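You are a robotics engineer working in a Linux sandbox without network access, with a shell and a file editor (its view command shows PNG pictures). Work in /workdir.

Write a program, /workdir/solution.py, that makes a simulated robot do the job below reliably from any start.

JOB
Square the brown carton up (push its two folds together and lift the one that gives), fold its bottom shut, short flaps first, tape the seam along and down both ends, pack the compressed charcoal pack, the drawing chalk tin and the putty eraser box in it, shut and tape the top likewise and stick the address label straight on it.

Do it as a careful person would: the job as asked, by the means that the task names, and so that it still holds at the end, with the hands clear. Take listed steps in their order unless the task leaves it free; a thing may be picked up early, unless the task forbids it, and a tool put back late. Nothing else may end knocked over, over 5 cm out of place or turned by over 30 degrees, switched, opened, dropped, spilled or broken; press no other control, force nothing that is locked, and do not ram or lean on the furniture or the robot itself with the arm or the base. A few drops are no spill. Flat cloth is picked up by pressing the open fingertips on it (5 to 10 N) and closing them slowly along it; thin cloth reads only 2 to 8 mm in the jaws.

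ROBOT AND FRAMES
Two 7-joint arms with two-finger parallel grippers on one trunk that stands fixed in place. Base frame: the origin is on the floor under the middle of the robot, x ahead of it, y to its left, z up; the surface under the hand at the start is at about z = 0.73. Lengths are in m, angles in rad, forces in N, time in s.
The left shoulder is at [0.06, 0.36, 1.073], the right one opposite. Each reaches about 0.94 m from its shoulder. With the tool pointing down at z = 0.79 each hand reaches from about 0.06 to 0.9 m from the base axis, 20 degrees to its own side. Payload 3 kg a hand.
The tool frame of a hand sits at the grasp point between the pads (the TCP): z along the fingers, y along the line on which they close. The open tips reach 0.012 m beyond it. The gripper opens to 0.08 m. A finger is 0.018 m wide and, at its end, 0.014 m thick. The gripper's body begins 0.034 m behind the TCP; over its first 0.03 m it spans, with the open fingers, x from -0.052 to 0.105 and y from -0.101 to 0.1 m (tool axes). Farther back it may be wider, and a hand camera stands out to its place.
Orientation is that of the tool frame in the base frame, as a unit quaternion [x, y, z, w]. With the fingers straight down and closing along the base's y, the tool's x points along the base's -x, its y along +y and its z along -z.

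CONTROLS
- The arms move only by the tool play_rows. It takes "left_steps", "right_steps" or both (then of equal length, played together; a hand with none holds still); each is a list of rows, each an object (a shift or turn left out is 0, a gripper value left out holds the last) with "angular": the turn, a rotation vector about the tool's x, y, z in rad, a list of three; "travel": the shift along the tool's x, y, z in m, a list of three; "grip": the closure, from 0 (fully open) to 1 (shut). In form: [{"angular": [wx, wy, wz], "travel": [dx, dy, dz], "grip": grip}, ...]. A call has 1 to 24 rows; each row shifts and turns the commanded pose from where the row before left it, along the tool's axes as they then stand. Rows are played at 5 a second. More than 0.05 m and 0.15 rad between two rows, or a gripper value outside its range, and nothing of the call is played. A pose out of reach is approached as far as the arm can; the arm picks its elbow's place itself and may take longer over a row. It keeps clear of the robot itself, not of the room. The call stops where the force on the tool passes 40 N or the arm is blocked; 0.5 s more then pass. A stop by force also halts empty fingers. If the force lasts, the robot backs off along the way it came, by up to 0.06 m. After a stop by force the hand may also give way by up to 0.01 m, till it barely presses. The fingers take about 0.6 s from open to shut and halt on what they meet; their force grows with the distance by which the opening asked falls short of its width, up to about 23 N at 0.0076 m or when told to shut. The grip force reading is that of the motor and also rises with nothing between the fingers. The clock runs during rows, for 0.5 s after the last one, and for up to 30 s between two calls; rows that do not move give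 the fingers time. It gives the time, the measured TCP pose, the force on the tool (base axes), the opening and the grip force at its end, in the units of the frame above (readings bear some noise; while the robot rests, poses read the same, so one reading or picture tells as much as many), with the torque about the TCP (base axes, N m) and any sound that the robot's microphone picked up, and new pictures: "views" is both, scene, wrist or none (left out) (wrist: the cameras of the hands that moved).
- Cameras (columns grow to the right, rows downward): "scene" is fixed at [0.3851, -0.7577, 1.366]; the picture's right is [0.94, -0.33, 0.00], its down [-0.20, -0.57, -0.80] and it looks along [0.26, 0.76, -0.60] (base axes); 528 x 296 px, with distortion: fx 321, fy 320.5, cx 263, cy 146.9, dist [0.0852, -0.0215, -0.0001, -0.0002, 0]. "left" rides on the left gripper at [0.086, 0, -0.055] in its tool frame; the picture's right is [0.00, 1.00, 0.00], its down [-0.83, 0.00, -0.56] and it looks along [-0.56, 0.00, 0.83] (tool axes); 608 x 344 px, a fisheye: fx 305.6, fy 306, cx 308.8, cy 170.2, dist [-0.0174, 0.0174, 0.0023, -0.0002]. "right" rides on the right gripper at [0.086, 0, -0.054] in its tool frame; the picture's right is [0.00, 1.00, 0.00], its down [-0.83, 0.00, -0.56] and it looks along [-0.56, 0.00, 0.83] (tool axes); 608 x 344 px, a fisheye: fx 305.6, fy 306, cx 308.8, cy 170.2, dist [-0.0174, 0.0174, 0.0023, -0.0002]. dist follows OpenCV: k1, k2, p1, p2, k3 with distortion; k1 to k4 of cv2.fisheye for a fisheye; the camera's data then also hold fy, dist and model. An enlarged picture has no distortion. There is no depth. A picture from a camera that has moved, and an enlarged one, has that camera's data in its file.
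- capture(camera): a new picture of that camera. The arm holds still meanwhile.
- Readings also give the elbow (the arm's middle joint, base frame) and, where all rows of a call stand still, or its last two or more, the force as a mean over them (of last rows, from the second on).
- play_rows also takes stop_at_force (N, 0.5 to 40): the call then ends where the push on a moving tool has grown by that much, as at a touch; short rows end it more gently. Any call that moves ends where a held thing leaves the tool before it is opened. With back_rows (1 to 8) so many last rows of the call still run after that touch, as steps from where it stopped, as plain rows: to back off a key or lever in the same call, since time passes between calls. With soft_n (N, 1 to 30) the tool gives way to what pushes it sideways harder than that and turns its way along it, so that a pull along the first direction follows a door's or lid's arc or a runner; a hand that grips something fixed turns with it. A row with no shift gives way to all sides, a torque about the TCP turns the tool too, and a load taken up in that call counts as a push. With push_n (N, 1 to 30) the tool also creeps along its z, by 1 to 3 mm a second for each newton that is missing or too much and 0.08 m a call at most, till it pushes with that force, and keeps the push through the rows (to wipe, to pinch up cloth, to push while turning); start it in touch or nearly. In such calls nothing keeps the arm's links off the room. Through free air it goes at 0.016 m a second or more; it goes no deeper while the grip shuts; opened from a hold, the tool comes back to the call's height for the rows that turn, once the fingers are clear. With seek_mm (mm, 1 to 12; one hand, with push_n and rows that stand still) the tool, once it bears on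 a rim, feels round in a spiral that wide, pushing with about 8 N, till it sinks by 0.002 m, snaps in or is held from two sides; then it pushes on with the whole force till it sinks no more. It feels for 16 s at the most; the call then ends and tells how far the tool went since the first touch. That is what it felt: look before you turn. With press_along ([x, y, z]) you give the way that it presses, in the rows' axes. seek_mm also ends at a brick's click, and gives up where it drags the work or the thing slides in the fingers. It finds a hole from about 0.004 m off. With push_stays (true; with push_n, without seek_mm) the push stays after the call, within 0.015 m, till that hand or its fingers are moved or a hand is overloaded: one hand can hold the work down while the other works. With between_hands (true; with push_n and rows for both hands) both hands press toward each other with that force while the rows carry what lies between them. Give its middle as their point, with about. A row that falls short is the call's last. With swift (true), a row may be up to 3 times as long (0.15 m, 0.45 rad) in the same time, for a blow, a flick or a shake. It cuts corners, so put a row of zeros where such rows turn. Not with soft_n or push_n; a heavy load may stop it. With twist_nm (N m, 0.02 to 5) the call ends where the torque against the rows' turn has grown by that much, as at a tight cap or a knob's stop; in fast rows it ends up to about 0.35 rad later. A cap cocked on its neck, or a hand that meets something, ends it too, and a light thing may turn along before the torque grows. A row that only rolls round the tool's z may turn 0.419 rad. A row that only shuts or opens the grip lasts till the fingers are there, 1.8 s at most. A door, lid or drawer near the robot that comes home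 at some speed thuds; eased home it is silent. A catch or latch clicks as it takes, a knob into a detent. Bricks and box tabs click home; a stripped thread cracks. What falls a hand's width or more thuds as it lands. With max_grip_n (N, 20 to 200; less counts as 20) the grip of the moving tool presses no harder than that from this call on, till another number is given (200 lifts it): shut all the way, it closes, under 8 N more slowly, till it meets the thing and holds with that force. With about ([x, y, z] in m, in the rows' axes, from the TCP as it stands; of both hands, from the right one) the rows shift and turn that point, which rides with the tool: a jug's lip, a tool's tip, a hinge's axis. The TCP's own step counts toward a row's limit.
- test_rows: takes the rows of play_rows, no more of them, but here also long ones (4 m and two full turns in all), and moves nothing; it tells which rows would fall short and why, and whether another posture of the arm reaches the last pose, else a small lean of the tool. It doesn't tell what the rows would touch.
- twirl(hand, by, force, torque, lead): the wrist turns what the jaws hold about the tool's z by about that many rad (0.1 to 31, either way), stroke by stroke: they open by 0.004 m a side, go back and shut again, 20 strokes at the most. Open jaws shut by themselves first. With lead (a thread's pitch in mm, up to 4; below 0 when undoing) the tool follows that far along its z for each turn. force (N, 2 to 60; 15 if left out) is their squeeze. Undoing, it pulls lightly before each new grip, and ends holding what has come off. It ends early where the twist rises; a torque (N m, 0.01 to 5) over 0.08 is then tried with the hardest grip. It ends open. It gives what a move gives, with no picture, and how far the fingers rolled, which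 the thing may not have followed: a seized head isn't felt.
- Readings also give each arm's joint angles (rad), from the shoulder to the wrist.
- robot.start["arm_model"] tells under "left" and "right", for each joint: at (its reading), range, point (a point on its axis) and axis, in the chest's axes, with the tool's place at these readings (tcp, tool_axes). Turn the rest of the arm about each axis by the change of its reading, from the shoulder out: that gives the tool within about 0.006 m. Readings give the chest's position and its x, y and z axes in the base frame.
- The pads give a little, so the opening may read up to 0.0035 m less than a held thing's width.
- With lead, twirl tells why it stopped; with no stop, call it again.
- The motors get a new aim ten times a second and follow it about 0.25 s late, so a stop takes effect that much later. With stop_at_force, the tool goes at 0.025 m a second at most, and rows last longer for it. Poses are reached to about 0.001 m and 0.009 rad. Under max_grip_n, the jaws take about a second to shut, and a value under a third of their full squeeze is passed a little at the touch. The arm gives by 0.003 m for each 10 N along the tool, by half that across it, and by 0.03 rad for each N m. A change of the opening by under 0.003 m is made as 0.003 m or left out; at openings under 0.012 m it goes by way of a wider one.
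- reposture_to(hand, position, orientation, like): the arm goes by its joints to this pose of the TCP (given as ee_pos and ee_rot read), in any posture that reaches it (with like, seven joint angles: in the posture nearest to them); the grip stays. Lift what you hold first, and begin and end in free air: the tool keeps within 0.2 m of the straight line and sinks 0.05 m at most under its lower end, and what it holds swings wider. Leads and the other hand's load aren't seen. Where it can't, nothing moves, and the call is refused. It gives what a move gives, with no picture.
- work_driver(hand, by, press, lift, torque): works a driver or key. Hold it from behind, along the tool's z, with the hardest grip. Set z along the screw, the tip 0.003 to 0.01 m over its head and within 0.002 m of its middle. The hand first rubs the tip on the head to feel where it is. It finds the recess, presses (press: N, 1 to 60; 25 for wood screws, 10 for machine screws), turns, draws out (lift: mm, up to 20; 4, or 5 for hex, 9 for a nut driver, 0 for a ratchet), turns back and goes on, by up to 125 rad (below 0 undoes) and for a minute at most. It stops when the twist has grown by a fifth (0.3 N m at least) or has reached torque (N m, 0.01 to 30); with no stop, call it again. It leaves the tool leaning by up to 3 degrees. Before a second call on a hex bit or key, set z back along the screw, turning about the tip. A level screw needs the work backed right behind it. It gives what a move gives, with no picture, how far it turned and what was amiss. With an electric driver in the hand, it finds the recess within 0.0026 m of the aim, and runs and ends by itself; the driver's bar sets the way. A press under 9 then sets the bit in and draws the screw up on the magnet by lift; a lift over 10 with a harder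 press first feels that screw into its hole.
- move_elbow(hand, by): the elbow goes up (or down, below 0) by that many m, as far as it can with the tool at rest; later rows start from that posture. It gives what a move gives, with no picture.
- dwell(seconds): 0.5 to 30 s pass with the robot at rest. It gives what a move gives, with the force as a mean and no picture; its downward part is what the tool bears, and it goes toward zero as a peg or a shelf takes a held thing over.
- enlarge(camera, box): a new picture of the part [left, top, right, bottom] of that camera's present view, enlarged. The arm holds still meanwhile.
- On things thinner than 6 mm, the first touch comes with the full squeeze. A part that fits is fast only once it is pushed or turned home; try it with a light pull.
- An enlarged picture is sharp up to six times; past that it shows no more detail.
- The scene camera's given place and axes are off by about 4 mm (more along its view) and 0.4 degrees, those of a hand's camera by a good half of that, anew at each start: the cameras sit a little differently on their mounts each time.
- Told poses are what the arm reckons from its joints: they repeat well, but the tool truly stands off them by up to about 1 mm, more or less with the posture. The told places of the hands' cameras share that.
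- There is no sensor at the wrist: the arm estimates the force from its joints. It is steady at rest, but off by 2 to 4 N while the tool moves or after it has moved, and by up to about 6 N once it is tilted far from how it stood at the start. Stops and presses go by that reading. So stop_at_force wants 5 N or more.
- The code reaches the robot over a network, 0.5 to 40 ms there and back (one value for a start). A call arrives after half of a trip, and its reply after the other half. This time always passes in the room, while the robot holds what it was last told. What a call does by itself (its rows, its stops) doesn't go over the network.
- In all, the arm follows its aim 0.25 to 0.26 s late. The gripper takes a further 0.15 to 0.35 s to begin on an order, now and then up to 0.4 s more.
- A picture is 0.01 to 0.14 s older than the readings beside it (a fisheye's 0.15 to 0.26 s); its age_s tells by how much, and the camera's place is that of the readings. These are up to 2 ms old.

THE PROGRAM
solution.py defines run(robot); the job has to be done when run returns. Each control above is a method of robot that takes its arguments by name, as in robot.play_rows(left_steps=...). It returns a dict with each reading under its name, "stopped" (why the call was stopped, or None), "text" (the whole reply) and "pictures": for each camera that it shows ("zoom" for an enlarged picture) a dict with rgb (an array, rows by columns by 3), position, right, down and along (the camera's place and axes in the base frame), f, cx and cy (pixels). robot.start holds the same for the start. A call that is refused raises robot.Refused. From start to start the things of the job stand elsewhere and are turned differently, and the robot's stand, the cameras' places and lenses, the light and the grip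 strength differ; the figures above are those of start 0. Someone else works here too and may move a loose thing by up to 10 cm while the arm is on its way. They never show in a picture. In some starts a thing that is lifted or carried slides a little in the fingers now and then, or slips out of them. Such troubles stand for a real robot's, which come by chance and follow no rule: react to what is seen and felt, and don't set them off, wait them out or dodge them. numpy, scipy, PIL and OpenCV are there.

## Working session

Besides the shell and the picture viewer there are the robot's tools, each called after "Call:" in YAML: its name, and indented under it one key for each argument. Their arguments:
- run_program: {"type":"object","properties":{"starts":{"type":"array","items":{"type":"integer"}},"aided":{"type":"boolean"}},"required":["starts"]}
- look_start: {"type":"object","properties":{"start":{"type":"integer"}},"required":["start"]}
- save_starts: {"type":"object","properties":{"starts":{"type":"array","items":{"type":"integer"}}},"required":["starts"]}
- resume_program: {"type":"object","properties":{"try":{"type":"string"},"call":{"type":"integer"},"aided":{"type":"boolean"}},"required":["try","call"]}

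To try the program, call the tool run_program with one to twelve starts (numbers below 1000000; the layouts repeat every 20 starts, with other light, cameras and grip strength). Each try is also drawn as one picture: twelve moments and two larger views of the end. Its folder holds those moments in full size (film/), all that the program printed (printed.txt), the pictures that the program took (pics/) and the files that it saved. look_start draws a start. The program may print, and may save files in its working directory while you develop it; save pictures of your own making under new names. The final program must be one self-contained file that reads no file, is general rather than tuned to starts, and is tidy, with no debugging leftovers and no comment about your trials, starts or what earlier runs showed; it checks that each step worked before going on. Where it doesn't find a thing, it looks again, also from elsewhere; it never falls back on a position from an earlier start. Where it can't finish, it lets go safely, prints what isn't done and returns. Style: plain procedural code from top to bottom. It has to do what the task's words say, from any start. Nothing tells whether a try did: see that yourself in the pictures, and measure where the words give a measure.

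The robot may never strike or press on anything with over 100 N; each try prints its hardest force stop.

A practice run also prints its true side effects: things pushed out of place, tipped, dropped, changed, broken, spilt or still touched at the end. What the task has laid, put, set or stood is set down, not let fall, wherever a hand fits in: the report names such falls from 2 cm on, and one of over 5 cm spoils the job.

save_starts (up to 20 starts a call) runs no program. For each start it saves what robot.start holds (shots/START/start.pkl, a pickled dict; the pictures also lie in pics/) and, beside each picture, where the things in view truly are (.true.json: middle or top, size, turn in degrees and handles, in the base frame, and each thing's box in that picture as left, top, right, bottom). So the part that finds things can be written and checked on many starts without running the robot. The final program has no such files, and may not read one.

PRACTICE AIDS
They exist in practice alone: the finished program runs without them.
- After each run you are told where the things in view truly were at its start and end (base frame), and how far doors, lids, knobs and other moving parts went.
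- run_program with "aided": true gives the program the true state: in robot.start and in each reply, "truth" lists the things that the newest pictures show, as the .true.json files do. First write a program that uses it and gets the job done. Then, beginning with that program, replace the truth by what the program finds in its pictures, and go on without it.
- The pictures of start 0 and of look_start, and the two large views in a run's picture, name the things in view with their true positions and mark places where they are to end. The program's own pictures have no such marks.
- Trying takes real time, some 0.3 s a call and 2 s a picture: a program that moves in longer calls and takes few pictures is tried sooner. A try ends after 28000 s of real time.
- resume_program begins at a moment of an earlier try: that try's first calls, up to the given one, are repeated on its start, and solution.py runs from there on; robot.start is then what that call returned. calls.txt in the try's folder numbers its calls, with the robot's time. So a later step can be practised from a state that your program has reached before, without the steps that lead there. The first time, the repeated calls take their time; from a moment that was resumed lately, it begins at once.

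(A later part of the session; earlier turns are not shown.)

```bash
cd /workdir; cat src/a_head.py src/b_shapes.py
```

```text
"""Makes up a carton, packs it, tapes it and labels it with two arms.

Poses are 4 x 4 matrices in the base frame. Lengths are in m, angles in degrees, forces in N.
A carton's frame lies in the middle of its four walls, x along the seam and z up.
"""
import re

import cv2
import numpy as np
from scipy.optimize import least_squares
from scipy.spatial.transform import Rotation

LEFT, RIGHT = "left", "right"
HANDS = (LEFT, RIGHT)
SIDE = {LEFT: 1, RIGHT: -1}
X, Y, Z = np.eye(3)
TABLE = 0.73
TIP = 0.012                    # the fingertips reach this far beyond the TCP
FINGER_HALF = 0.009
JAWS = 0.08
WRIST = 0.207                  # behind the TCP
CAMERA = np.array([0.086, 0, -0.055])      # in the tool's frame
OVERHEAD = TABLE + 0.31        # a hand this high clears the carton on its open flaps

CARD = 0.0035
HALF_LENGTH, HALF_WIDTH = 0.11, 0.08       # inside
LONG_HINGE, SHORT_HINGE = 0.0455, 0.042    # above the middle of the walls
LONG_FLAP, SHORT_FLAP = 0.0815, 0.08
ON_FLAPS = LONG_HINGE + LONG_FLAP          # height of the middle while it stands on open flaps
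ON_BOTTOM = LONG_HINGE + CARD / 2
LID = LONG_HINGE + CARD
FLAT_HALF = HALF_LENGTH + HALF_WIDTH
FOLD_GAP = 0.05                # the jaws' opening while they square the carton up
ASKEW = -40                    # the carton's turn at which each hand reaches one short flap

ROLL_RADIUS, ROLL_HALF = 0.055, 0.023      # the tape gun's frame is in the middle of its roll, z toward the hub
ROLL_HEIGHT = 0.027            # while the gun lies on its side
HUB_RADIUS, ROLLER_RADIUS = 0.037, 0.012
ROLLER = np.array([0.105, -0.0602, 0.005])
HANDLE = np.array([-0.0775, -0.0257, 0.001])
HANDLE_BOX = ((-0.188, -0.0362, -0.012), (-0.06, -0.0162, 0.013))
GUN_RESTS = ((0, 0), (180, 0), (-90, 0), (-90, 30), (-90, 180))     # tilt and pitch
TAPE_END = 0.046               # how far the tape runs down each end

BOARD = TABLE + 0.018
GOODS = {"charcoal pack": ("print", (0.13, 0.05, 0.024)),
         "chalk tin": ("teal", (0.095, 0.046, 0.022)),
         "eraser box": ("yellow", (0.066, 0.044, 0.034))}
LABEL_SIZE = (0.114, 0.076)
LABEL_TOP = TABLE + 0.075
LABEL_TAB = LABEL_SIZE[0] / 3  # the end that is held and bends up

STATE = {}


class Trouble(Exception):
    """A step did not go as it should."""


# ---------------------------------------------------------------- geometry

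def shift(x=0.0, y=0.0, z=0.0):
    pose = np.eye(4)
    pose[:3, 3] = x, y, z
    return pose


def turn(axis, degrees):
    pose = np.eye(4)
    pose[:3, :3] = Rotation.from_rotvec(np.radians(degrees) * axis).as_matrix()
    return pose


def placed(x, y, z, yaw):
    return shift(x, y, z) @ turn(Z, yaw)


def raised(pose, height):
    return shift(z=height) @ pose


def apply(pose, points):
    return np.asarray(points, float) @ pose[:3, :3].T + pose[:3, 3]


def yaw_of(pose):
    return np.degrees(np.arctan2(pose[1, 0], pose[0, 0]))


def wrap(degrees, period=360):
    return (degrees + period / 2) % period - period / 2


def sin(degrees):
    return np.sin(np.radians(degrees))


def cos(degrees):
    return np.cos(np.radians(degrees))


def rotation_between(a, b):
    return Rotation.from_matrix(a[:3, :3].T @ b[:3, :3]).as_rotvec()


def apart(a, b):
    """Distance and angle between two poses."""
    return np.linalg.norm(a[:3, 3] - b[:3, 3]), np.degrees(np.linalg.norm(rotation_between(a, b)))


def blend(a, b, share):
    pose = a @ turn(rotation_between(a, b), np.degrees(share))
    pose[:3, 3] = a[:3, 3] + share * (b[:3, 3] - a[:3, 3])
    return pose


DOWN = turn(Y, 180)            # fingers down, the hand's camera toward -x
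GUN_GRIP = shift(*HANDLE) @ DOWN
REST = {LEFT: shift(0.48, 0.16, 1.1) @ DOWN, RIGHT: shift(0.48, -0.58, 1.1) @ DOWN}


def fingertip(point, attitude, along_x=0.0, along_y=0.0):
    """The tool pose that puts a spot of the fingertips' plane at a point."""
    return shift(*point) @ attitude @ DOWN @ shift(-along_x, -along_y, -TIP)


def lookout(point, heading, distance, dip):
    """The tool pose whose camera has a point in the part of its picture that the fingers leave free."""
    eye = placed(*point, heading) @ shift(-distance * cos(dip), 0, distance * sin(dip))
    return eye @ turn(Y, dip - 64) @ DOWN @ shift(*-CAMERA)


# ---------------------------------------------------------------- where the hands go on the carton

def near_fold_stop(corner, squeeze=0.0):
    """Both fingers against the flat carton's near fold, giving room as the wall over it rises."""
    room = max(0, 0.042 + (CARD - 0.058 * cos(corner)) / sin(corner))
    lean = np.interp(corner, (20, 40), (7, 0))
    return fingertip((squeeze - room, 0, 0.0012 + 2 * FINGER_HALF * sin(lean)), turn(Y, -lean), -FINGER_HALF)


def far_fold_lift(corner, squeeze=0.0, press=0.0, lean=25):
    """The far fold in the nook of one leaning finger; measured from the near fold, like near_fold_stop."""
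    point = (2 * HALF_LENGTH + 2 * HALF_WIDTH * cos(corner) + 0.001 * sin(corner) - squeeze, 0,
             CARD + 2 * HALF_WIDTH * sin(corner) - 0.001 - press)
    return fingertip(point, turn(Y, np.interp(corner, (50, 90), (lean, 3))) @ turn(Z, 90), 0, -FOLD_GAP / 2)


def flap_pinch(side, outward):
    """Jaws on the edge of a long flap that leans outward by that angle."""
    hinge = shift(0, side * HALF_WIDTH, LONG_HINGE) @ turn(X, -side * outward)
    return hinge @ shift(0, side * CARD / 2, LONG_FLAP - 0.016) @ DOWN


def short_flap_push(hand, angle):
    """One finger of the open hand on the outside of a short flap that is folded in by that angle."""
    end = -SIDE[hand]
    hinge = shift(end * HALF_LENGTH, 0, SHORT_HINGE) @ turn(Y, -end * angle)
    point = apply(hinge, (end * 0.0115, 0, 0.05))
    return shift(*point) @ turn(Y, end * 25) @ turn(Z, 90) @ DOWN @ shift(0, -end * 0.047, -0.005)


def short_flap_pinch(hand):
    """Jaws astride an end of the carton, to squeeze its short flap toward the inside of the wall."""
    end = -SIDE[hand]
    return fingertip((end * (HALF_LENGTH + CARD), 0, 0), turn(Y, end * 25) @ turn(Z, 90), 0, -end * 0.0135)


def long_flap_push(hand, angle, reach):
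    """Both fingers on the outside of a long flap that is folded in by that angle."""
    point = apply(shift(-HALF_WIDTH, 0, LONG_HINGE) @ turn(Y, angle), (-0.0145, 0, reach))
    return turn(Z, -90 * SIDE[hand]) @ shift(*point) @ turn(Y, -35) @ DOWN @ shift(z=-0.003)


def long_flap_spread(hand, outward, reach=0.06):
    """Both fingers on the inside of a long flap that leans outward by that angle."""
    point = apply(shift(-HALF_WIDTH, 0, LONG_HINGE) @ turn(Y, -outward), (0, 0, reach))
    return turn(Z, -90 * SIDE[hand]) @ fingertip(point, turn(Y, -20), FINGER_HALF)


def seam_hold(height, along=-0.06):
    """A finger on each long flap, beside the seam."""
    return fingertip((along, 0, LID + height), turn(Y, -25), FINGER_HALF)


def side_hold(height):
    """Both fingers on the left long flap, out of the tape gun's way."""
    return turn(Z, -90) @ fingertip((-0.062, 0, LID + height), turn(Y, -35), FINGER_HALF)


def wall_press(hand, gap, roll, lean):
    """Fingertips end on against a long wall. At roll 0 the cameras hang down; lean lifts the wrists."""
    point = (-HALF_WIDTH - CARD - gap - FINGER_HALF * abs(sin(lean)), 0, 0)
    return turn(Y, roll) @ turn(Z, -90 * SIDE[hand]) @ fingertip(point, turn(Y, lean - 90))


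def roller_at(along, height, lean):
    """The tape gun's frame with its roller over the seam and its handle leaning toward the robot."""
    upright = np.eye(4)
    upright[:3, :3] = np.column_stack([-Z, X, -Y])
    return shift(along, 0, LID + height) @ turn(Y, -lean) @ upright @ shift(*-ROLLER)


def label_hold(crease, pitch):
    """Jaws on the label's tab, pitched down along the label; crease is the frame where the tab ends."""
    return crease @ turn(Y, pitch - 90) @ turn(Z, -90) @ DOWN @ shift(z=-0.02 - TIP)


# ---------------------------------------------------------------- shapes, as arrays of four-cornered faces

BLOCK_FACES = np.array([[[int(bit) for bit in f"{corner:03b}"] for corner in face] for face in
                        ((0, 1, 3, 2), (4, 5, 7, 6), (0, 1, 5, 4), (2, 3, 7, 6), (0, 2, 6, 4), (1, 3, 7, 5))])


def block(pose, low, high):
    return apply(pose, np.where(BLOCK_FACES, high, low))


def carton_shape(corner=90, upper=(0, 0, 0, 0), lower=0):
    """corner is the angle between the walls; upper, how far the left, right, far and near flaps are folded in."""
    x, y = HALF_WIDTH * cos(corner), HALF_WIDTH * sin(corner)
    walls = ((placed(x, y, 0, 0), HALF_LENGTH, LONG_HINGE, LONG_FLAP),
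             (placed(-x, -y, 0, 180), HALF_LENGTH, LONG_HINGE, LONG_FLAP),
             (placed(HALF_LENGTH, 0, 0, corner - 180), HALF_WIDTH, SHORT_HINGE, SHORT_FLAP),
             (placed(-HALF_LENGTH, 0, 0, corner), HALF_WIDTH, SHORT_HINGE, SHORT_FLAP))
    faces = []
    for (wall, half, hinge, flap), fold in zip(walls, upper):
        faces.append(block(wall, (-half, 0, -hinge), (half, CARD, hinge)))
        for end, angle in ((wall, fold), (wall @ turn(Y, 180), lower)):
            faces.append(block(end @ shift(z=hinge) @ turn(X, angle), (0.002 - half, 0, 0), (half - 0.002, CARD, flap)))
    return np.concatenate(faces)


def lying_frame(x, y, yaw, corner):
    """The carton's frame when it lies on the long wall whose middle is at x, y."""
    return placed(x, y, TABLE + CARD, yaw) @ turn(X, 90) @ shift(HALF_WIDTH * cos(corner), HALF_WIDTH * sin(corner))


def lying_shape(x, y, yaw, corner):
    return apply(lying_frame(x, y, yaw, corner), carton_shape(corner))


def flat_shape(x, y, yaw, corner=2):
    """The flat carton, with the middle between its two folds at x, y."""
    return lying_shape(x - HALF_WIDTH * cos(yaw), y - HALF_WIDTH * sin(yaw), yaw, corner)


def standing_shape(x, y, yaw, corner, *upper):
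    return apply(placed(x, y, TABLE + ON_FLAPS, yaw), carton_shape(corner, upper))


def upright_shape(x, y, yaw, corner, *upper):
    return apply(placed(x, y, TABLE + ON_BOTTOM, yaw), carton_shape(corner, upper, 90))


def drum(middle, radius, half, sides):
    rim = np.array([(radius * cos(angle), radius * sin(angle), 0) for angle in np.linspace(0, 360, sides + 1)])
    mantle = [(a - half * Z, b - half * Z, b + half * Z, a + half * Z) for a, b in zip(rim, rim[1:])]
    ends = [np.vstack([0 * Z, rim[i:i + 3]]) + end * half * Z for i in range(0, sides, 2) for end in (-1, 1)]
    return np.concatenate([mantle, ends]) + middle


def gun_frame(x, y, yaw, tilt=0, pitch=0):
    """tilt turns the tape gun off its side, and pitch turns it about the axis of its roll."""
    height = ROLL_RADIUS * abs(sin(tilt)) + ROLL_HEIGHT * abs(cos(tilt))
    return placed(x, y, TABLE + height, yaw) @ turn(X, tilt) @ turn(Z, pitch)


GUN_RED = np.concatenate([block(shift(), *HANDLE_BOX), drum(ROLL_HALF * Z, HUB_RADIUS, 0.001, 18)])
GUN_WHOLE = np.concatenate([block(shift(), *HANDLE_BOX), drum(0, ROLL_RADIUS, ROLL_HALF, 18),
                            drum(ROLLER * (1, 1, 0), ROLLER_RADIUS, ROLL_HALF, 6),
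                            block(placed(0.042, 0.036, 0, -50), (0, 0, -ROLL_HALF), (0.112, 0.0005, ROLL_HALF))])


def gun_shape(x, y, yaw):
    """The handle and the hub of the tape gun, as it lies on its side."""
    return apply(gun_frame(x, y, yaw), GUN_RED)


def fallen_gun_shape(*numbers):
    return apply(gun_frame(*numbers), GUN_WHOLE)


def sheet_shape(length, width, height):
    """The shape of a level rectangle, by its x, y and yaw."""
    corners = [[(x * length / 2, y * width / 2, 0) for x, y in ((-1, -1), (1, -1), (1, 1), (-1, 1))]]
    return lambda x, y, yaw: apply(placed(x, y, height, yaw), corners)


def goods_shape(name, foot):
    """The coloured part of a thing whose underside is at that height, by its x, y and yaw."""
    colour, (length, width, height) = GOODS[name]
    if colour == "print":
        return sheet_shape(length - 0.006, width - 0.006, foot + height)
    half = np.array([length / 2 - 0.001, width / 2 - 0.001])
    return lambda x, y, yaw: block(placed(x, y, foot, yaw), (*-half, 0), (*half, height - 0.001))
```

```bash
cd /workdir; cat src/c_robot.py
```

```text
# ---------------------------------------------------------------- moving

def call(control, **arguments):
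    reply = getattr(STATE["robot"], control)(**arguments)
    STATE["readings"].update(reply)
    return reply


def reading(hand, name):
    return STATE["readings"][f"{hand}_{name}"]


def force(hand):
    return np.array(reading(hand, "contact_force"))


def tool(hand):
    pose = shift(*reading(hand, "ee_pos"))
    pose[:3, :3] = Rotation.from_quat(reading(hand, "ee_rot")).as_matrix()
    return pose


def aim(hand):
    return STATE["aim"][hand]


def play(paths, speed=0.22, spin=40, gap=None, touch=None):
    """Takes the hands through their poses in step. With touch, tells whether a push of that force ended the move."""
    hands = list(paths)
    track = [[aim(hand) for hand in hands]]
    for goals in zip(*paths.values()):
        legs = list(zip(track[-1], goals))
        seconds = max(np.max(np.divide(apart(*leg), (speed, spin))) for leg in legs)
        count = max(1, int(np.ceil(5 * seconds - 1e-6)))
        track += [[blend(*leg, (row + 1) / count) for leg in legs] for row in range(count)]

    for first in range(1, len(track), 24):
        arguments = {"stop_at_force": touch} if touch else {}
        for index, hand in enumerate(hands):
            poses = [row[index] for row in track[first - 1:first + 24]]
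            arguments[f"{hand}_steps"] = [
                {"travel": (np.linalg.inv(a) @ b)[:3, 3].tolist(), "angular": rotation_between(a, b).tolist(),
                 **({} if gap is None else {"grip": 1 - gap / JAWS})} for a, b in zip(poses, poses[1:])]
            STATE["aim"][hand] = poses[-1]
        reply = call("play_rows", **arguments)
        STATE["heard"] += reply["text"]
        short = "out of reach" in reply["text"] or any(apart(tool(hand), aim(hand))[0] > 0.025 for hand in hands)
        if reply["stopped"] or short:
            STATE["aim"].update({hand: tool(hand) for hand in hands})
            if "left the tool" in reply["text"]:
                if not any(STATE["held"][hand] for hand in hands):      # a flap has yielded to the jaws
                    rest_of_track = track[first - 1 + int(re.search(r"in row (\d+)", reply["stopped"]).group(1)):]
                    return play(dict(zip(hands, zip(*rest_of_track))), speed, spin, gap, touch)
                note_loss(hands)
            elif touch and reply["stopped"]:
                return True
            raise Trouble(reply["stopped"] or "a pose is out of reach")
    return False


def note_loss(hands):
    """Whatever the hands held is to be looked for under them."""
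    for hand in hands:
        name, STATE["held"][hand] = STATE["held"][hand], None
        if name:
            STATE[name] = (*tool(hand)[:2, 3], STATE[name][2])


def move(hand, *poses, **options):
    return play({hand: poses}, **options)


def both(pose_of, rows, **options):
    """Moves both hands through pose_of(hand, *row)."""
    return play({hand: [pose_of(hand, *row) for row in rows] for hand in HANDS}, **options)


def set_jaws(hand, gap):
    move(hand, aim(hand), gap=gap)
    return reading(hand, "opening")


def lean_and_heading(pose):
    """Splits a hand's attitude, so that its wrist can be led round the side on which it turns freely."""
    axis = np.cross(-Z, pose[:3, 2])
    size = np.linalg.norm(axis) + 1e-9
    lean = axis / size * np.degrees(np.arctan2(size, -pose[2, 2]))
    return lean, yaw_of(turn(lean, -1) @ pose @ DOWN)


def straighten(hand):
    """Brings an elbow that has swung aside back up, where it is clear of the room and of the other arm."""
    shoulder = np.add(STATE["readings"]["chest position"], (0.06, SIDE[hand] * 0.36, 0))
    sideways = np.cross(Z, apply(tool(hand), (0, 0, -WRIST)) - shoulder)
    joints = reading(hand, "joint angles")
    if abs((reading(hand, "elbow") - shoulder) @ sideways) < 0.06 * np.linalg.norm(sideways) and abs(joints[2]) < 1:
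        return
    move(hand, raised(aim(hand), max(0, OVERHEAD - aim(hand)[2, 3])))
    try:
        call("reposture_to", hand=hand, position=reading(hand, "ee_pos"), orientation=reading(hand, "ee_rot"),
             like=[joints[0] + joints[2], 0, 0, joints[3], 0, *joints[5:]])
    except STATE["robot"].Refused:
        return
    STATE["aim"][hand] = tool(hand)


def travel(goals, height=OVERHEAD, gap=None):
    """Takes each hand up to a height, over to its goal and down to it, and lets it settle there."""
    paths = {}
    for hand, goal in goals.items():
        if height >= OVERHEAD and not STATE["held"][hand]:
            straighten(hand)
        ends = [np.r_[pose[:2, 3], max(pose[2, 3], height), np.r_[lean_and_heading(pose)]] for pose in (aim(hand), goal)]
        paths[hand] = [shift(*spot[:3]) @ turn(spot[3:6], 1) @ turn(Z, spot[6]) @ DOWN
                       for spot in np.linspace(*ends, 4)] + [goal] * 3
    play(paths, gap=gap)
    STATE["aim"].update({hand: tool(hand) for hand in goals})


def rest(*hands):
    goals = {hand: REST[hand] for hand in hands if apart(aim(hand), REST[hand])[0] > 0.01}
    if goals:
        travel(goals)


def expect(condition, complaint):
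    if not condition:
        raise Trouble(complaint)
```

```bash
cd /workdir; cat src/d_vision.py
```

```text
# ---------------------------------------------------------------- seeing

SURE, LIKELY = 0.8, 0.55       # shares of an outline that match


def ramp(values, zero, one):
    return np.clip((values - zero) / (one - zero), 0, 1)


def disc(size):
    return cv2.getStructuringElement(cv2.MORPH_ELLIPSE, (size, size))


def project(view, points):
    """Fisheye pixels of points in the base frame."""
    x, y, z = np.moveaxis(apply(np.linalg.inv(view["camera"]), points), -1, 0)
    radius = np.hypot(x, y) + 1e-9
    angle = np.arctan2(radius, z)
    scale = angle * np.polyval([*view["dist"][3::-1], 1], angle ** 2) / radius
    return np.stack([view["cx"] + view["f"] * x * scale, view["cy"] + view["fy"] * y * scale], axis=-1)


def make_view(hand, picture, tool, opening):
    """A picture with its camera's pose, its colours balanced on the green table, and the fingers blanked out."""
    view = {key: picture[key] for key in ("f", "fy", "cx", "cy", "dist")}
    told = np.eye(4)
    told[:3] = np.column_stack([picture[key] for key in ("right", "down", "along", "position")])
    told[:3, :3] = Rotation.from_matrix(told[:3, :3]).as_matrix()
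    view.update(hand=hand, told=told, camera=told @ STATE["mount"][hand])

    logs = np.log(cv2.GaussianBlur(np.asarray(picture["rgb"], np.float32), (0, 0), 0.6) + 3)
    red, blue = logs[..., 0] - logs[..., 1], logs[..., 2] - logs[..., 1]
    greenish = (red > -0.36) & (red < -0.12) & (blue < 0.03) & (logs[..., 1] > 3.7)
    if greenish.mean() > 0.08:
        STATE["green"][hand] = np.median(logs[greenish], axis=0)
    logs = logs - STATE["green"][hand]
    view.update(red=logs[..., 0] - logs[..., 1] - 0.21, blue=logs[..., 2] - logs[..., 1] - 0.14,
                light=logs.mean(axis=2), hidden=np.zeros(red.shape, np.uint8))

    for side in (-1, 1):
        finger = [(x, side * (opening / 2 + y), z) for x in (-0.014, 0.014)
                  for y, z in ((-0.002, 0.015), (0.018, 0.015), (-0.002, -0.034), (0.042, -0.034))]
        cv2.fillConvexPoly(view["hidden"], cv2.convexHull(project(view, apply(tool, finger)).astype(np.int32)), 1)
    return view


def colour_map(view, colour):
    """How well each pixel fits a colour, from 0 to 1; not a number where the fingers hide the view."""
    red, blue, light = view["red"], view["blue"], view["light"]
    yellow = np.minimum(ramp(blue, -0.35, -0.75), ramp(red + 0.3 * blue, 0.06, -0.02))
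    if colour in ("light", "blue"):
        fits = view[colour]
    elif colour == "brown":
        fits = np.minimum(ramp(red, -0.15, 0.13), ramp(blue, -0.1, -0.22)) * (1 - yellow)
    elif colour == "green":
        fits = ramp(np.hypot(red + 0.21, blue + 0.14), 0.18, 0.1)
    elif colour == "red":
        fits = np.minimum(ramp(red, 0.3, 0.8), ramp(red + blue, -0.1, 0.5))
    elif colour == "orange":
        fits = cv2.morphologyEx(ramp(red - blue, 0.6, 0.9), cv2.MORPH_CLOSE, disc(15))
    elif colour == "yellow":
        fits = yellow * ramp(red, -0.12, 0)
    elif colour == "teal":
        fits = ramp(red, -0.28, -0.5) * ramp(light, -2.1, -1.7)
    elif colour == "print":
        ground = cv2.morphologyEx(light, cv2.MORPH_OPEN, disc(9))
        tint = cv2.dilate(np.hypot(*(cv2.blur(hue, (5, 5)) for hue in (red, blue))), disc(3))
        fits = ramp(np.exp(light) - np.exp(ground), 0.08, 0.2) * ramp(ground, 0.1, -0.1) * ramp(tint, 0.22, 0.16)
    else:
        fits = ramp(light, 0.15, 0.55) * ramp(np.hypot(red, blue), 0.26, 0.1)
    if colour in ("yellow", "teal", "print", "white"):
        fits = cv2.morphologyEx(fits, cv2.MORPH_CLOSE, disc(21 if colour == "print" else 9))
    return np.where(view["hidden"], np.nan, fits).astype(np.float32)


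def sample(view, colour, points):
    """The colour's fit at a table of points in the base frame; not a number where they are out of sight."""
    if ("map", colour) not in view:
        view["map", colour] = colour_map(view, colour)
    pixels = project(view, points).astype(np.float32)
    return cv2.remap(view["map", colour], pixels[..., 0], pixels[..., 1], cv2.INTER_LINEAR, borderValue=np.nan)


def on_edges(faces, edge, share):
    starts, ends = faces.reshape(-1, 3), np.roll(faces, -1, axis=1).reshape(-1, 3)
    return starts[edge] + share[:, None] * (ends - starts)[edge]


def outline(faces, view):
    """Spots on a shape's outline in a view: each one's edge, its share along that edge, and the way outward."""
    eye = view["camera"][:3, 3]
    runs = (np.roll(faces, -1, axis=1) - faces).reshape(-1, 3)
    counts = np.round(np.linalg.norm(runs, axis=1) / 0.008).astype(int)
    edge = np.repeat(np.arange(len(runs)), counts)
    share = np.concatenate([(np.arange(count) + 0.5) / max(count, 1) for count in counts])
    rays = on_edges(faces, edge, share) - eye
    across = np.cross(runs[edge], rays)
    across /= np.linalg.norm(across, axis=1, keepdims=True)
    fences = np.cross(faces - eye, runs.reshape(faces.shape)).reshape(-1, 3)

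    def covered(step):
        sides = ((rays + step * across) @ fences.T > 0).reshape(len(rays), -1, 4).sum(axis=2)
        return (sides % 4 == 0).any(axis=1)

    ahead, behind = covered(0.0003) | covered(0.005), covered(-0.0003) | covered(-0.005)
    keep = ahead != behind
    return edge[keep], share[keep], np.where(ahead[:, None], -across, across)[keep]


def edge_targets(faces, view, colour, span):
    """Where the colour ends near each visible spot of the outline, as (edge, share, way outward, point, offset)."""
    edge, share, outward = outline(faces, view)
    points = on_edges(faces, edge, share)
    offsets = np.arange(-span - 0.004, span + 0.00401, 0.00025)
    profiles = sample(view, colour, points[:, None] + offsets[:, None] * outward[:, None])
    seen = ~np.isnan(profiles[:, np.abs(offsets) < 0.004]).any(axis=1)
    kernel = np.sign(np.arange(16, -17, -1)) * np.hanning(35)[1:-1]
    drops = np.lib.stride_tricks.sliding_window_view(profiles, 33, axis=1) @ kernel / kernel[:16].sum()
    drops = np.nan_to_num(drops) * (1 - 0.3 * np.abs(offsets[16:-16]) / span)
    found = seen & (drops.max(axis=1) > 0.2)
    offset = offsets[16:-16][drops.argmax(axis=1)]
    targets = points + offset[:, None] * outward
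    match = (found & (np.abs(offset) < 0.003)).sum() / max(seen.sum(), 0.4 * len(seen), 1)
    return edge[found], share[found], outward[found], targets[found], match


def mount_error(numbers):
    return shift(*numbers[:3]) @ turn(numbers[3:], 1)


def fit(views, colour, shape, guess, spread, mounts=False):
    """Adjusts a shape's numbers till its outline lies on the colour's edges. Gives them, and the share that matches.

    With mounts, six more numbers for each hand tell how its camera sits off the told place.
    """
    count = len(guess)
    guess = np.r_[guess, np.zeros(12 * mounts)]
    spread = np.r_[spread, np.tile(np.repeat((0.001, 0.1), 3), 2 * mounts)]

    def faces_in_views(steps):
        numbers = guess + steps * spread
        faces = shape(*numbers[:count])
        if not mounts:
            return [faces] * len(views)
        errors = dict(zip(HANDS, numbers[count:].reshape(2, 6)))
        return [apply(view["camera"] @ np.linalg.inv(view["told"] @ mount_error(errors[view["hand"]])), faces)
                for view in views]

    def misses(steps):
        return np.concatenate([steps] + [1000 * np.sum((on_edges(faces, edge, share) - points) * outward, axis=1)
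                                         for faces, (edge, share, outward, points, _) in zip(faces_in_views(steps), targets)])

    best = np.zeros(len(guess))
    for span in (0.02, 0.012, 0.006, 0.004):
        targets = [edge_targets(faces, view, colour, span) for faces, view in zip(faces_in_views(best), views)]
        best = least_squares(misses, best, loss="cauchy", f_scale=200 * span, max_nfev=8).x
    match = np.mean([edge_targets(faces, view, colour, 0.006)[-1] for faces, view in zip(faces_in_views(best), views)])
    return guess + best * spread, match


def search(views, colour, shape, guess, reach, yaws, step):
    """The x, y and yaw on a grid round the guess at which the shape best fits the colour."""
    line = np.arange(-np.ceil(reach / step), np.ceil(reach / step) + 1) * step
    moves = np.array([(x, y, 0) for x in line for y in line if np.hypot(x, y) < reach + step])
    best = (-np.inf, guess)
    for yaw in yaws:
        faces = shape(*guess[:2], guess[2] + yaw, *guess[3:])
        scores = np.zeros(len(moves))
        for view in views:
            edge, share, outward = outline(faces, view)
            pick = np.linspace(0, len(edge) - 1, 60).astype(int)
            points = on_edges(faces, edge[pick], share[pick]) + moves[:, None]
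            for side in (-1, 1):
                fits = sample(view, colour, points + side * step * outward[pick])
                scores -= side * np.nan_to_num(fits - 0.5).mean(axis=1)
        if scores.max() > best[0]:
            x, y, _ = moves[scores.argmax()]
            best = (scores.max(), (guess[0] + x, guess[1] + y, guess[2] + yaw, *guess[3:]))
    return best[1]


def pictures(hands):
    return [make_view(hand, call("capture", camera=hand)["pictures"][hand], tool(hand), reading(hand, "opening"))
            for hand in hands]


def look_at(point, hands, heading, distance, dip):
    """Pictures of a point, each hand looking from its own side."""
    travel({hand: lookout(point, -SIDE[hand] * heading, distance, dip) for hand in hands})
    return pictures(hands)


def spot(views, colour, shape, guess, spread, reach=0.13, yaws=range(-30, 31, 10), step=0.012):
    """Fits a shape at the guess, and searches round it where that is no good."""
    numbers, match = fit(views, colour, shape, guess, spread)
    if match > SURE:
        return numbers, match
    searched = fit(views, colour, shape, search(views, colour, shape, guess, reach, yaws, step), spread)
    return searched if searched[1] > match else (numbers, match)


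def find_carton(shape, guess, spread, height):
    """Looks at the carton with both hands' cameras, from further sides if need be."""
    for heading, distance, reach in ((45, 0.45, 0.13), (65, 0.5, 0.2), (55, 0.42, 0.3)):
        STATE["views"] = look_at((*STATE["carton"][:2], TABLE + height), HANDS, heading, distance, 46)
        numbers, match = spot(STATE["views"], "brown", shape, (*STATE["carton"], *guess), (0.03, 0.03, 10, *spread), reach)
        if match > LIKELY:
            STATE["carton"] = numbers[:3]
            return numbers
    raise Trouble("the carton is not seen as it should be")


def find_small(hand, name, colour, shape, reach=0.13):
    """Looks for a thing with one hand's camera, from further sides if need be."""
    x, y, _ = STATE[name]
    for heading, distance, wider in ((0, 0.36, 0), (50, 0.4, 0.05), (-40, 0.5, 0.2)):
        views = look_at((x, y, TABLE + 0.03), [hand], heading, distance, 64)
        numbers, match = spot(views, colour, shape, STATE[name], (0.03, 0.03, 20), reach + wider, range(-180, 180, 15), 0.01)
        if match > LIKELY:
            STATE[name] = numbers
            return views
    raise Trouble(f"the {name} is not to be seen")


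def find_gun():
    """The tape gun's x, y, yaw, tilt and pitch, however it has come to rest."""
    views = []
    for heading, distance, reach in ((20, 0.4, 0.15), (80, 0.45, 0.25), (50, 0.55, 0.4)):
        views = views[-1:] + look_at((*STATE["tape gun"][:2], TABLE + 0.03), [RIGHT], heading, distance, 60)
        numbers, match = spot(views[-1:], "red", gun_shape, STATE["tape gun"], (0.03, 0.03, 20), reach, range(-180, 180, 15))
        if match > SURE:
            STATE["tape gun"] = numbers
            return (*numbers, 0, 0)
        if len(views) > 1:
            numbers, match = max((spot(views, "orange", fallen_gun_shape, (*STATE["tape gun"], *lie), (0.03, 0.03, 20, 3, 15),
                                       reach, range(-180, 180, 15)) for lie in GUN_RESTS), key=lambda found: found[1])
            if match > 0.45:
                STATE["tape gun"] = numbers[:3]
                return numbers
    raise Trouble("the tape gun is not to be seen")


def hover_over(hand, name, colour, shape, hover_of, gap):
    """Brings a hand close to a thing, till a look from there shows the thing where the hand expects it."""
    for _ in range(4):
        travel({hand: hover_of(*STATE[name])}, TABLE + 0.2, gap)
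        numbers, match = spot(pictures([hand]), colour, shape, STATE[name], (0.03, 0.03, 20), step=0.008)
        if match <= LIKELY:
            find_small(hand, name, colour, shape)
            continue
        distance, angle = apart(hover_of(*numbers), hover_of(*STATE[name]))
        STATE[name] = numbers
        if distance < 0.012 and angle < 6:
            return numbers
    raise Trouble(f"the {name} is not seen clearly enough")
```

```bash
cd /workdir; sed -n 1,360p src/e_steps.py
```

```text
# ---------------------------------------------------------------- making room

def survey():
    """Finds the flat carton and the free part of the table, and learns how the hands' cameras sit."""
    travel({LEFT: shift(0.38, -0.08, 1.12) @ DOWN, RIGHT: shift(0.38, -0.55, 1.12) @ DOWN})
    overview = pictures(HANDS)
    flat = search(overview, "brown", flat_shape, (0.62, -0.2, -90), 0.25, range(-90, 90, 10), 0.02)
    flat, match = fit(overview, "brown", flat_shape, flat, (0.03, 0.03, 10))
    STATE["carton"] = flat
    flat = find_flat()
    views = overview + STATE["views"] + look_at((*flat[:2], TABLE), HANDS, 105, 0.45, 46)
    numbers, match = fit(views, "brown", flat_shape, flat, (0.03, 0.03, 10), mounts=True)
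    expect(match > LIKELY, "the pictures of the flat carton do not agree")
    STATE["mount"] = {hand: mount_error(error) for hand, error in zip(HANDS, numbers[3:].reshape(2, 6))}
    plan_places(overview, numbers[:3])


def find_flat():
    """The flat carton, turned so that x leads past the slot in its upper layer to the fold that lifts."""
    x, y, yaw = find_carton(flat_shape, (), (), 0)
    slot = np.array([[(along, side * across, 0.01) for along in np.arange(-0.038, -0.022, 0.001)]
                     for across in np.arange(0.06, 0.115, 0.005) for side in (-1, 1)])
    depth = []
    for end in (0, 180):
        light = np.concatenate([sample(view, "light", apply(placed(x, y, TABLE, yaw + end), slot)) for view in STATE["views"]])
        depth.append(np.nanmean(np.ptp(light, axis=1)))
    if depth[1] > depth[0]:
        STATE["carton"], _ = fit(STATE["views"], "brown", flat_shape, (x, y, wrap(yaw + 180)), (0.03, 0.03, 10))
    return STATE["carton"]


def plan_places(overview, flat):
    """Sets the places for each part of the work by the table's edges and the things on its left."""
    xs, ys = np.arange(0.3, 0.9, 0.005), np.arange(-1.1, 0.3, 0.005)
    grid = np.stack(np.meshgrid(xs, ys, TABLE, indexing="ij"), axis=-1)[:, :, 0]
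    left, right = (sample(view, "green", grid) for view in overview)
    patch = np.ones((5, 5), np.uint8)
    green = cv2.morphologyEx((np.fmax(left, right) > 0.5).astype(np.uint8), cv2.MORPH_OPEN, patch)
    expect(green.sum() > 2000, "the table is not seen")
    front = np.percentile(xs[green.argmax(axis=0)][green.any(axis=0)], 20)
    near = (xs > front + 0.02) & (xs < max(0.74, front + 0.25))
    right_edge = np.median(ys[green[near].argmax(axis=1)])

    on_flat = (np.abs(apply(np.linalg.inv(placed(flat[0], flat[1], 0, flat[2])), grid)[..., :2])
               < (FLAT_HALF + 0.008, ON_FLAPS + 0.008)).all(axis=-1)
    taken = cv2.morphologyEx(((left < 0.5) & ~on_flat & (ys > flat[1])).astype(np.uint8), cv2.MORPH_OPEN, patch)
    limit = min(ys[taken[near].any(axis=0)], default=ys[-1])

    STATE["place"] = {"flat": (max(0.62, front + 0.155), min(limit, 0.1) - 0.12 - FLAT_HALF, -90),
                      "folding": (max(0.59, front + 0.09), min(-0.16, limit - 0.155), ASKEW),
                      "taping": (max(0.62, front + 0.125), min(-0.17, limit - 0.215), 0),
                      "packing": (max(0.56, front + 0.08), min(-0.17, limit - 0.22), 0),
                      "turned": (max(0.56, front + 0.145), min(-0.22, limit - 0.29), 0),
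                      "aside": (front + 0.225, max(right_edge + 0.113, min(-0.647, limit - 0.717)), 0)}
    STATE["tape gun"] = search(overview[1:], "red", gun_shape, (front + 0.2, -0.5, 0), 0.25, range(-180, 180, 15), 0.01)
    STATE["address label"] = (front + 0.28, limit + 0.12, 0)
    STATE.update({name: (front + 0.12, limit + 0.11, 90) for name in GOODS})


def gun_grasp(x, y, yaw):
    return gun_frame(x, y, yaw) @ GUN_GRIP


def take_gun():
    found = hover_over(RIGHT, "tape gun", "red", gun_shape, lambda *gun: raised(gun_grasp(*gun), 0.17), 0.056)
    STATE["place"].setdefault("gun's own", found)
    grasp = gun_grasp(*found)
    move(RIGHT, raised(grasp, 0.055))
    expect(not move(RIGHT, grasp, touch=12), "the hand met something over the tape gun's handle")
    expect(0.017 < set_jaws(RIGHT, 0) < 0.027, "the tape gun's handle is not in the jaws")
    STATE["held"][RIGHT] = "tape gun"
    move(RIGHT, raised(grasp, 0.02), speed=0.08)


def lay_gun(place):
    grasp = gun_grasp(*STATE["place"][place])
    travel({RIGHT: raised(grasp, 0.02)}, 0)
    move(RIGHT, raised(grasp, -0.001), touch=10)
    set_jaws(RIGHT, 0.056)
    STATE["held"][RIGHT] = None
    STATE["tape gun"] = STATE["place"][place]
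    move(RIGHT, raised(grasp, 0.17))


def gun_aside():
    rest(LEFT)
    take_gun()
    lay_gun("aside")


def lay_out_flat():
    """Slides the flat carton under two fingertips to where both its folds can be reached."""
    goal = STATE["place"]["flat"]
    for _ in range(4):
        x, y, yaw = find_flat()
        swing = np.clip(wrap(goal[2] - yaw), -90, 90)
        if np.hypot(x - goal[0], y - goal[1]) < 0.015 and abs(swing) < 6:
            return

        def press(x, y, heading):
            return fingertip((x, y, TABLE + 0.0045), turn(Z, heading))

        start, inner = press(x, y, -swing / 2), min(x, goal[0])
        travel({LEFT: REST[LEFT], RIGHT: raised(start, 0.03)}, gap=JAWS)
        move(RIGHT, start, speed=0.03)
        move(RIGHT, press(inner, goal[1], -swing / 2), press(inner, goal[1], swing / 2), press(*goal[:2], swing / 2),
             speed=0.08, spin=25)
        move(RIGHT, raised(aim(RIGHT), 0.03), speed=0.08)
        STATE["carton"] = (*goal[:2], yaw + swing)
    raise Trouble("the flat carton does not slide into place")


# ---------------------------------------------------------------- making up the carton

def squeeze_force(frame):
    return (force(RIGHT) - force(LEFT)) @ frame[:3, 0] / 2


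def break_folds_open(near, lean):
    """Pushes the two folds together and lifts the far one. Tells whether it gave."""
    def flat_pose(hand, squeeze, lift=0.0):
        if hand == LEFT:
            return near @ near_fold_stop(2, squeeze)
        point = (2 * FLAT_HALF - squeeze, 0, CARD + 2 * HALF_WIDTH * sin(2) + lift)
        return near @ fingertip(point, turn(Y, lean) @ turn(Z, 90), 0, -FOLD_GAP / 2)

    def rising_pose(hand, corner, squeeze):
        return near @ (near_fold_stop(corner, squeeze) if hand == LEFT else far_fold_lift(corner, squeeze, lean=lean))

    travel({hand: raised(flat_pose(hand, -0.011), 0.025) for hand in HANDS}, gap=FOLD_GAP)
    expect(not both(flat_pose, [(-0.011,)], touch=12), "a hand met something beside the flat carton")
    idle = squeeze_force(near)
    both(flat_pose, [(0.003,), (0.003, 0.018)], speed=0.025)
    for squeeze in np.arange(0.005, 0.022, 0.002):
        both(flat_pose, [(squeeze, 0.018)], speed=0.025)
        if squeeze_force(near) - idle > 22:
            break
    both(rising_pose, [(14, squeeze), (20, squeeze / 2), (26, 0.001)], speed=0.05)
    if squeeze_force(near) - idle < 10:
        return True
    both(flat_pose, [(0.005, 0.03), (0.003,), (-0.011,)], speed=0.05)
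    return False


def square_up():
    """Opens the flat carton into a tube, and bends it past square so that it springs back to square."""
    x, y, yaw = STATE["carton"]
    near = placed(x, y, TABLE, yaw) @ shift(-FLAT_HALF)
    expect(any(break_folds_open(near, lean) for lean in (25, 20, 30)), "neither fold of the flat carton gives")

    def pose(hand, corner, press=0.0):
        slid = near @ shift(np.interp(corner, (40, 90), (0, 0.04)))
        return slid @ (near_fold_stop(corner) if hand == LEFT else far_fold_lift(corner, press=press))

    both(pose, [(corner,) for corner in (33, 40, 50, 55, 60, 70, 80, 90)], speed=0.075)
    move(RIGHT, pose(RIGHT, 90, 0.003), speed=0.015)
    move(LEFT, *[near @ shift(-back, 0, up) @ np.linalg.inv(near) @ aim(LEFT) for back, up in ((0.02, 0), (0.06, 0.08), (0.2, 0.25))])
    move(RIGHT, *[pose(RIGHT, corner, 0.003) for corner in range(95, 136, 5)], speed=0.05)
    call("dwell", seconds=8)
    move(RIGHT, *[pose(RIGHT, corner, 0.0025) for corner in range(130, 89, -5)], speed=0.05)
    move(RIGHT, pose(RIGHT, 90, -0.008), speed=0.01)
    STATE["carton"] = (*apply(near, (HALF_LENGTH + 0.055, 0, 0))[:2], yaw)
    corner = find_carton(lying_shape, (90,), (20,), 0.08)[3]
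    expect(abs(corner - 90) < 12, "the carton does not stay square")


def stand_up():
    """Takes the lying tube by its upper flap and stands it on end, its bottom flaps up."""
    x, y, yaw, corner = find_carton(lying_shape, (90,), (20,), 0.08)
    goal = STATE["place"]["folding"]
    start = lying_frame(x, y, yaw, corner) @ shift(HALF_WIDTH * cos(corner)) @ flap_pinch(1, 0)
    end = placed(goal[0], goal[1], TABLE + ON_FLAPS, ASKEW) @ flap_pinch(1, 0)
    rest(RIGHT)
    travel({LEFT: start @ shift(z=-0.05)}, gap=0.056)
    move(LEFT, start, speed=0.1)
    pinch_flap(LEFT)

    between = np.array([min(goal[0], 0.58), goal[1] + 0.03])
    path = []
    for pitch, share, room in ((15, 0, 0.003), (30, 0, 0.008), (45, 0, 0.01), (60, 0, 0.01),
                               (75, 0.1, 0.012), (90, 0.4, 0.015), (90, 1, 0.015)):
        height = TABLE + room + ON_FLAPS * sin(pitch) + (HALF_WIDTH + CARD) * cos(pitch)
        pose = placed(0, 0, height, yaw + share * (ASKEW - yaw)) @ turn(X, 90 - pitch) @ flap_pinch(1, 0)
        pose[:2, 3] = start[:2, 3] + (between - start[:2, 3]) * pitch / 90 + (end[:2, 3] - between) * share
        path.append(pose)
    move(LEFT, *path, speed=0.1, spin=28)
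    move(LEFT, end, speed=0.025)
    release_flap(LEFT)
    STATE.update(carton=goal, flaps=(0, 0, 0, 0), upright=False)
    find_box()


def pinch_flap(hand):
    expect(0.0015 < set_jaws(hand, 0) < 0.006, "the flap is not in the jaws")
    STATE["held"][hand] = "carton"


def release_flap(hand):
    set_jaws(hand, 0.04)
    STATE["held"][hand] = None
    move(hand, aim(hand) @ shift(z=-0.05))


def box_frame(x, y, yaw):
    return placed(x, y, TABLE + (ON_BOTTOM if STATE["upright"] else ON_FLAPS), yaw)


def find_box():
    """The frame of the carton as it stands. Notes how far its upper flaps are folded in."""
    shape = upright_shape if STATE["upright"] else standing_shape
    numbers = find_carton(shape, (90, *STATE["flaps"]), (4, 10, 10, 10, 10), 0.07 if STATE["upright"] else 0.14)
    STATE["flaps"] = tuple(numbers[4:])
    return box_frame(*numbers[:3])


def carton_is_at(place, distance, angle):
    x, y, yaw = np.subtract(STATE["carton"], STATE["place"][place])
    return np.hypot(x, y) < distance and abs(yaw) < angle


def carry(place):
    """Takes the standing carton by its right flap to a place."""
    find_box()
    if carton_is_at(place, 0.012, 5):
        return
    start, goal = np.array(STATE["carton"]), np.array(STATE["place"][place])
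    grasp = flap_pinch(-1, -STATE["flaps"][1])
    lift = 0 if STATE["packed"] else 0.004
    travel({LEFT: REST[LEFT], RIGHT: box_frame(*start) @ grasp @ shift(z=-0.05)}, gap=0.048)
    move(RIGHT, box_frame(*start) @ grasp, speed=0.1)
    pinch_flap(RIGHT)
    move(RIGHT, *[raised(box_frame(*spot), lift) @ grasp for spot in np.linspace(start, goal, 5)],
         box_frame(*goal) @ grasp, speed=0.075, spin=23)
    release_flap(RIGHT)
    STATE["carton"] = goal
    find_box()
    expect(carton_is_at(place, 0.03, 12), "the carton did not follow the hand")


def fold_short_flaps():
    """Both hands bend the short flaps well past level, so that they spring back to level."""
    carry("folding")
    box = box_frame(*STATE["carton"])

    def pose(hand, angle):
        return box @ short_flap_push(hand, angle)

    travel({hand: raised(pose(hand, -25), 0.05) for hand in HANDS}, TABLE + 0.33, JAWS)
    both(pose, [(angle,) for angle in (-25, *range(0, 111, 10))], speed=0.05)
    for gap in (JAWS, 0.066, 0.052, 0.038, 0.0235):
        play({hand: [box @ short_flap_pinch(hand)] for hand in HANDS}, speed=0.05, gap=gap)
    call("dwell", seconds=8)
    for gap in (0.04, 0.06, JAWS):
        play({hand: [aim(hand)] for hand in HANDS}, gap=gap)
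    both(pose, [(angle,) for angle in range(110, 59, -10)], speed=0.1)
    STATE["flaps"] = (*STATE["flaps"][:2], 88, 88)
    find_box()
    expect(min(STATE["flaps"][2:]) > 70, "a short flap does not stay down")


def fold_long_flaps():
    carry("taping")
    box = box_frame(*STATE["carton"])
    first = min(STATE["flaps"][:2]) - 22

    def pose(hand, angle):
        return box @ long_flap_push(hand, angle, np.interp(angle, (0, 90), (0.06, 0.05)))

    travel({hand: box @ long_flap_push(hand, first, 0.11) for hand in HANDS}, gap=0.072)
    both(pose, [(angle,) for angle in np.linspace(first, 94, 11)], speed=0.05)
    call("dwell", seconds=8)
    both(pose, [(angle,) for angle in (75, 60, 45, 30)], speed=0.1)
    STATE["flaps"] = (53, 53, 88, 88)
    find_box()
    expect(min(STATE["flaps"][:2]) > 40, "a long flap does not stay down")


def slide_carton(goal):
    """Draws the carton along under two fingertips on its shut flaps."""
    start = box_frame(*STATE["carton"])
    travel({LEFT: start @ seam_hold(0.06, 0), RIGHT: REST[RIGHT]}, gap=0.064)
    move(LEFT, start @ seam_hold(-0.007, 0), box_frame(*goal) @ seam_hold(-0.007, 0), box_frame(*goal) @ seam_hold(0.06, 0),
         speed=0.04, spin=15)
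    STATE["carton"] = goal
    find_box()


def set_gun_right(x, y, yaw, tilt, pitch):
    """Takes a fallen tape gun to the free part of the table and turns it toward the way it should lie."""
    standing, facing = abs(sin(tilt)) > 0.7, abs(wrap(yaw)) < 110
    frame = gun_frame(x, y, yaw, tilt)
    point = frame[:3, 3] + (ROLL_RADIUS - TIP) * Z if standing else apply(frame, HANDLE)
    grasp = placed(*point, yaw if facing else yaw + 180) @ DOWN
    travel({RIGHT: raised(grasp, 0.06)}, gap=JAWS)
    expect(not move(RIGHT, grasp, touch=12), "the hand met something over the fallen tape gun")
    expect(set_jaws(RIGHT, 0) > 0.015, "the fallen tape gun is not in the jaws")
    STATE["held"][RIGHT] = "tape gun"

    tip = 52 if standing else 80 if facing and cos(tilt) < 0 else 0
    yaw = -30 if facing else -80
    clearing = np.add(STATE["place"]["aside"][:2], (0, 0.08))
    end = gun_frame(*clearing, yaw, tilt + tip) @ np.linalg.inv(frame) @ grasp
    end = raised(end, max(0, TABLE + 0.105 * sin(tip) - 0.034 * cos(tip) - end[2, 3]))
    move(RIGHT, raised(grasp, 0.03), shift(0, clearing[1] - y, 0.03) @ grasp, speed=0.1)
    travel({RIGHT: raised(end, 0.02)}, TABLE + 0.13)
    move(RIGHT, end, touch=10)
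    set_jaws(RIGHT, JAWS)
    STATE["held"][RIGHT] = None
    STATE["tape gun"] = (*clearing, yaw + pitch)
    move(RIGHT, aim(RIGHT) @ shift(z=-0.07), speed=0.04)


def ready_gun():
    """Leaves the tape gun on its side, with its handle toward the robot and room round it."""
    for _ in range(5):
        rest(LEFT)
        x, y, yaw, tilt, pitch = find_gun()
        grips = apply(np.linalg.inv(box_frame(*STATE["carton"])) @ gun_frame(x, y, yaw, tilt, pitch), [0 * Z, HANDLE])
        away = np.add(STATE["place"]["packing"], (0, 0.1, 0))
        if (np.abs(grips[:, :2]) < (HALF_LENGTH + 0.125, HALF_WIDTH + 0.125)).all(axis=1).any() \
                and STATE["carton"][1] < away[1] - 0.03:
            slide_carton(away)
        elif cos(tilt) < 0.7 or abs(wrap(yaw)) > 110:
            set_gun_right(x, y, yaw, tilt, pitch)
        else:
            return
    raise Trouble("the tape gun cannot be set right")


def taped_share(box, points):
    """The share of some points on the carton's middle line that are more orange than the card beside them."""
    gains = []
    for view in STATE["views"]:
        middle, left, right = sample(view, "blue", apply(box, [np.add(points, (0, aside, 0)) for aside in (0, 0.045, -0.045)]))
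        gains.append((left + right) / 2 - middle)
    return np.mean(np.fmax.reduce(gains) > 0.1)


def gun_pose(along, height, lean, aside=0.0):
    return box_frame(*STATE["carton"]) @ shift(y=-aside) @ roller_at(along, height, lean) @ STATE["gun grip"]


def roll(*spots, **options):
    move(RIGHT, *[gun_pose(*spot) for spot in spots], **options)
    expect(reading(RIGHT, "opening") < 0.0245, "the tape gun has twisted in the jaws")


def press_on_wall(end, height, lean):
    """Brings the roller against an end wall till it presses. Tells where it is aimed then."""
    idle = reading(RIGHT, "moment")[1]
    lever = (roller_at(0, 0, lean) @ shift(*HANDLE))[2, 3] - LID
    for along in end * np.arange(0.118, 0.111, -0.002):
        roll(*[(along, height, lean)] * 2, speed=0.03)
        print("PRESS", along, round(end * (idle - reading(RIGHT, "moment")[1]) / lever, 1), reading(RIGHT, "opening"), reading(RIGHT, "grasp_force"))
        if end * (idle - reading(RIGHT, "moment")[1]) / lever > 4:
            break
    return along


def press_on_lid(along):
```

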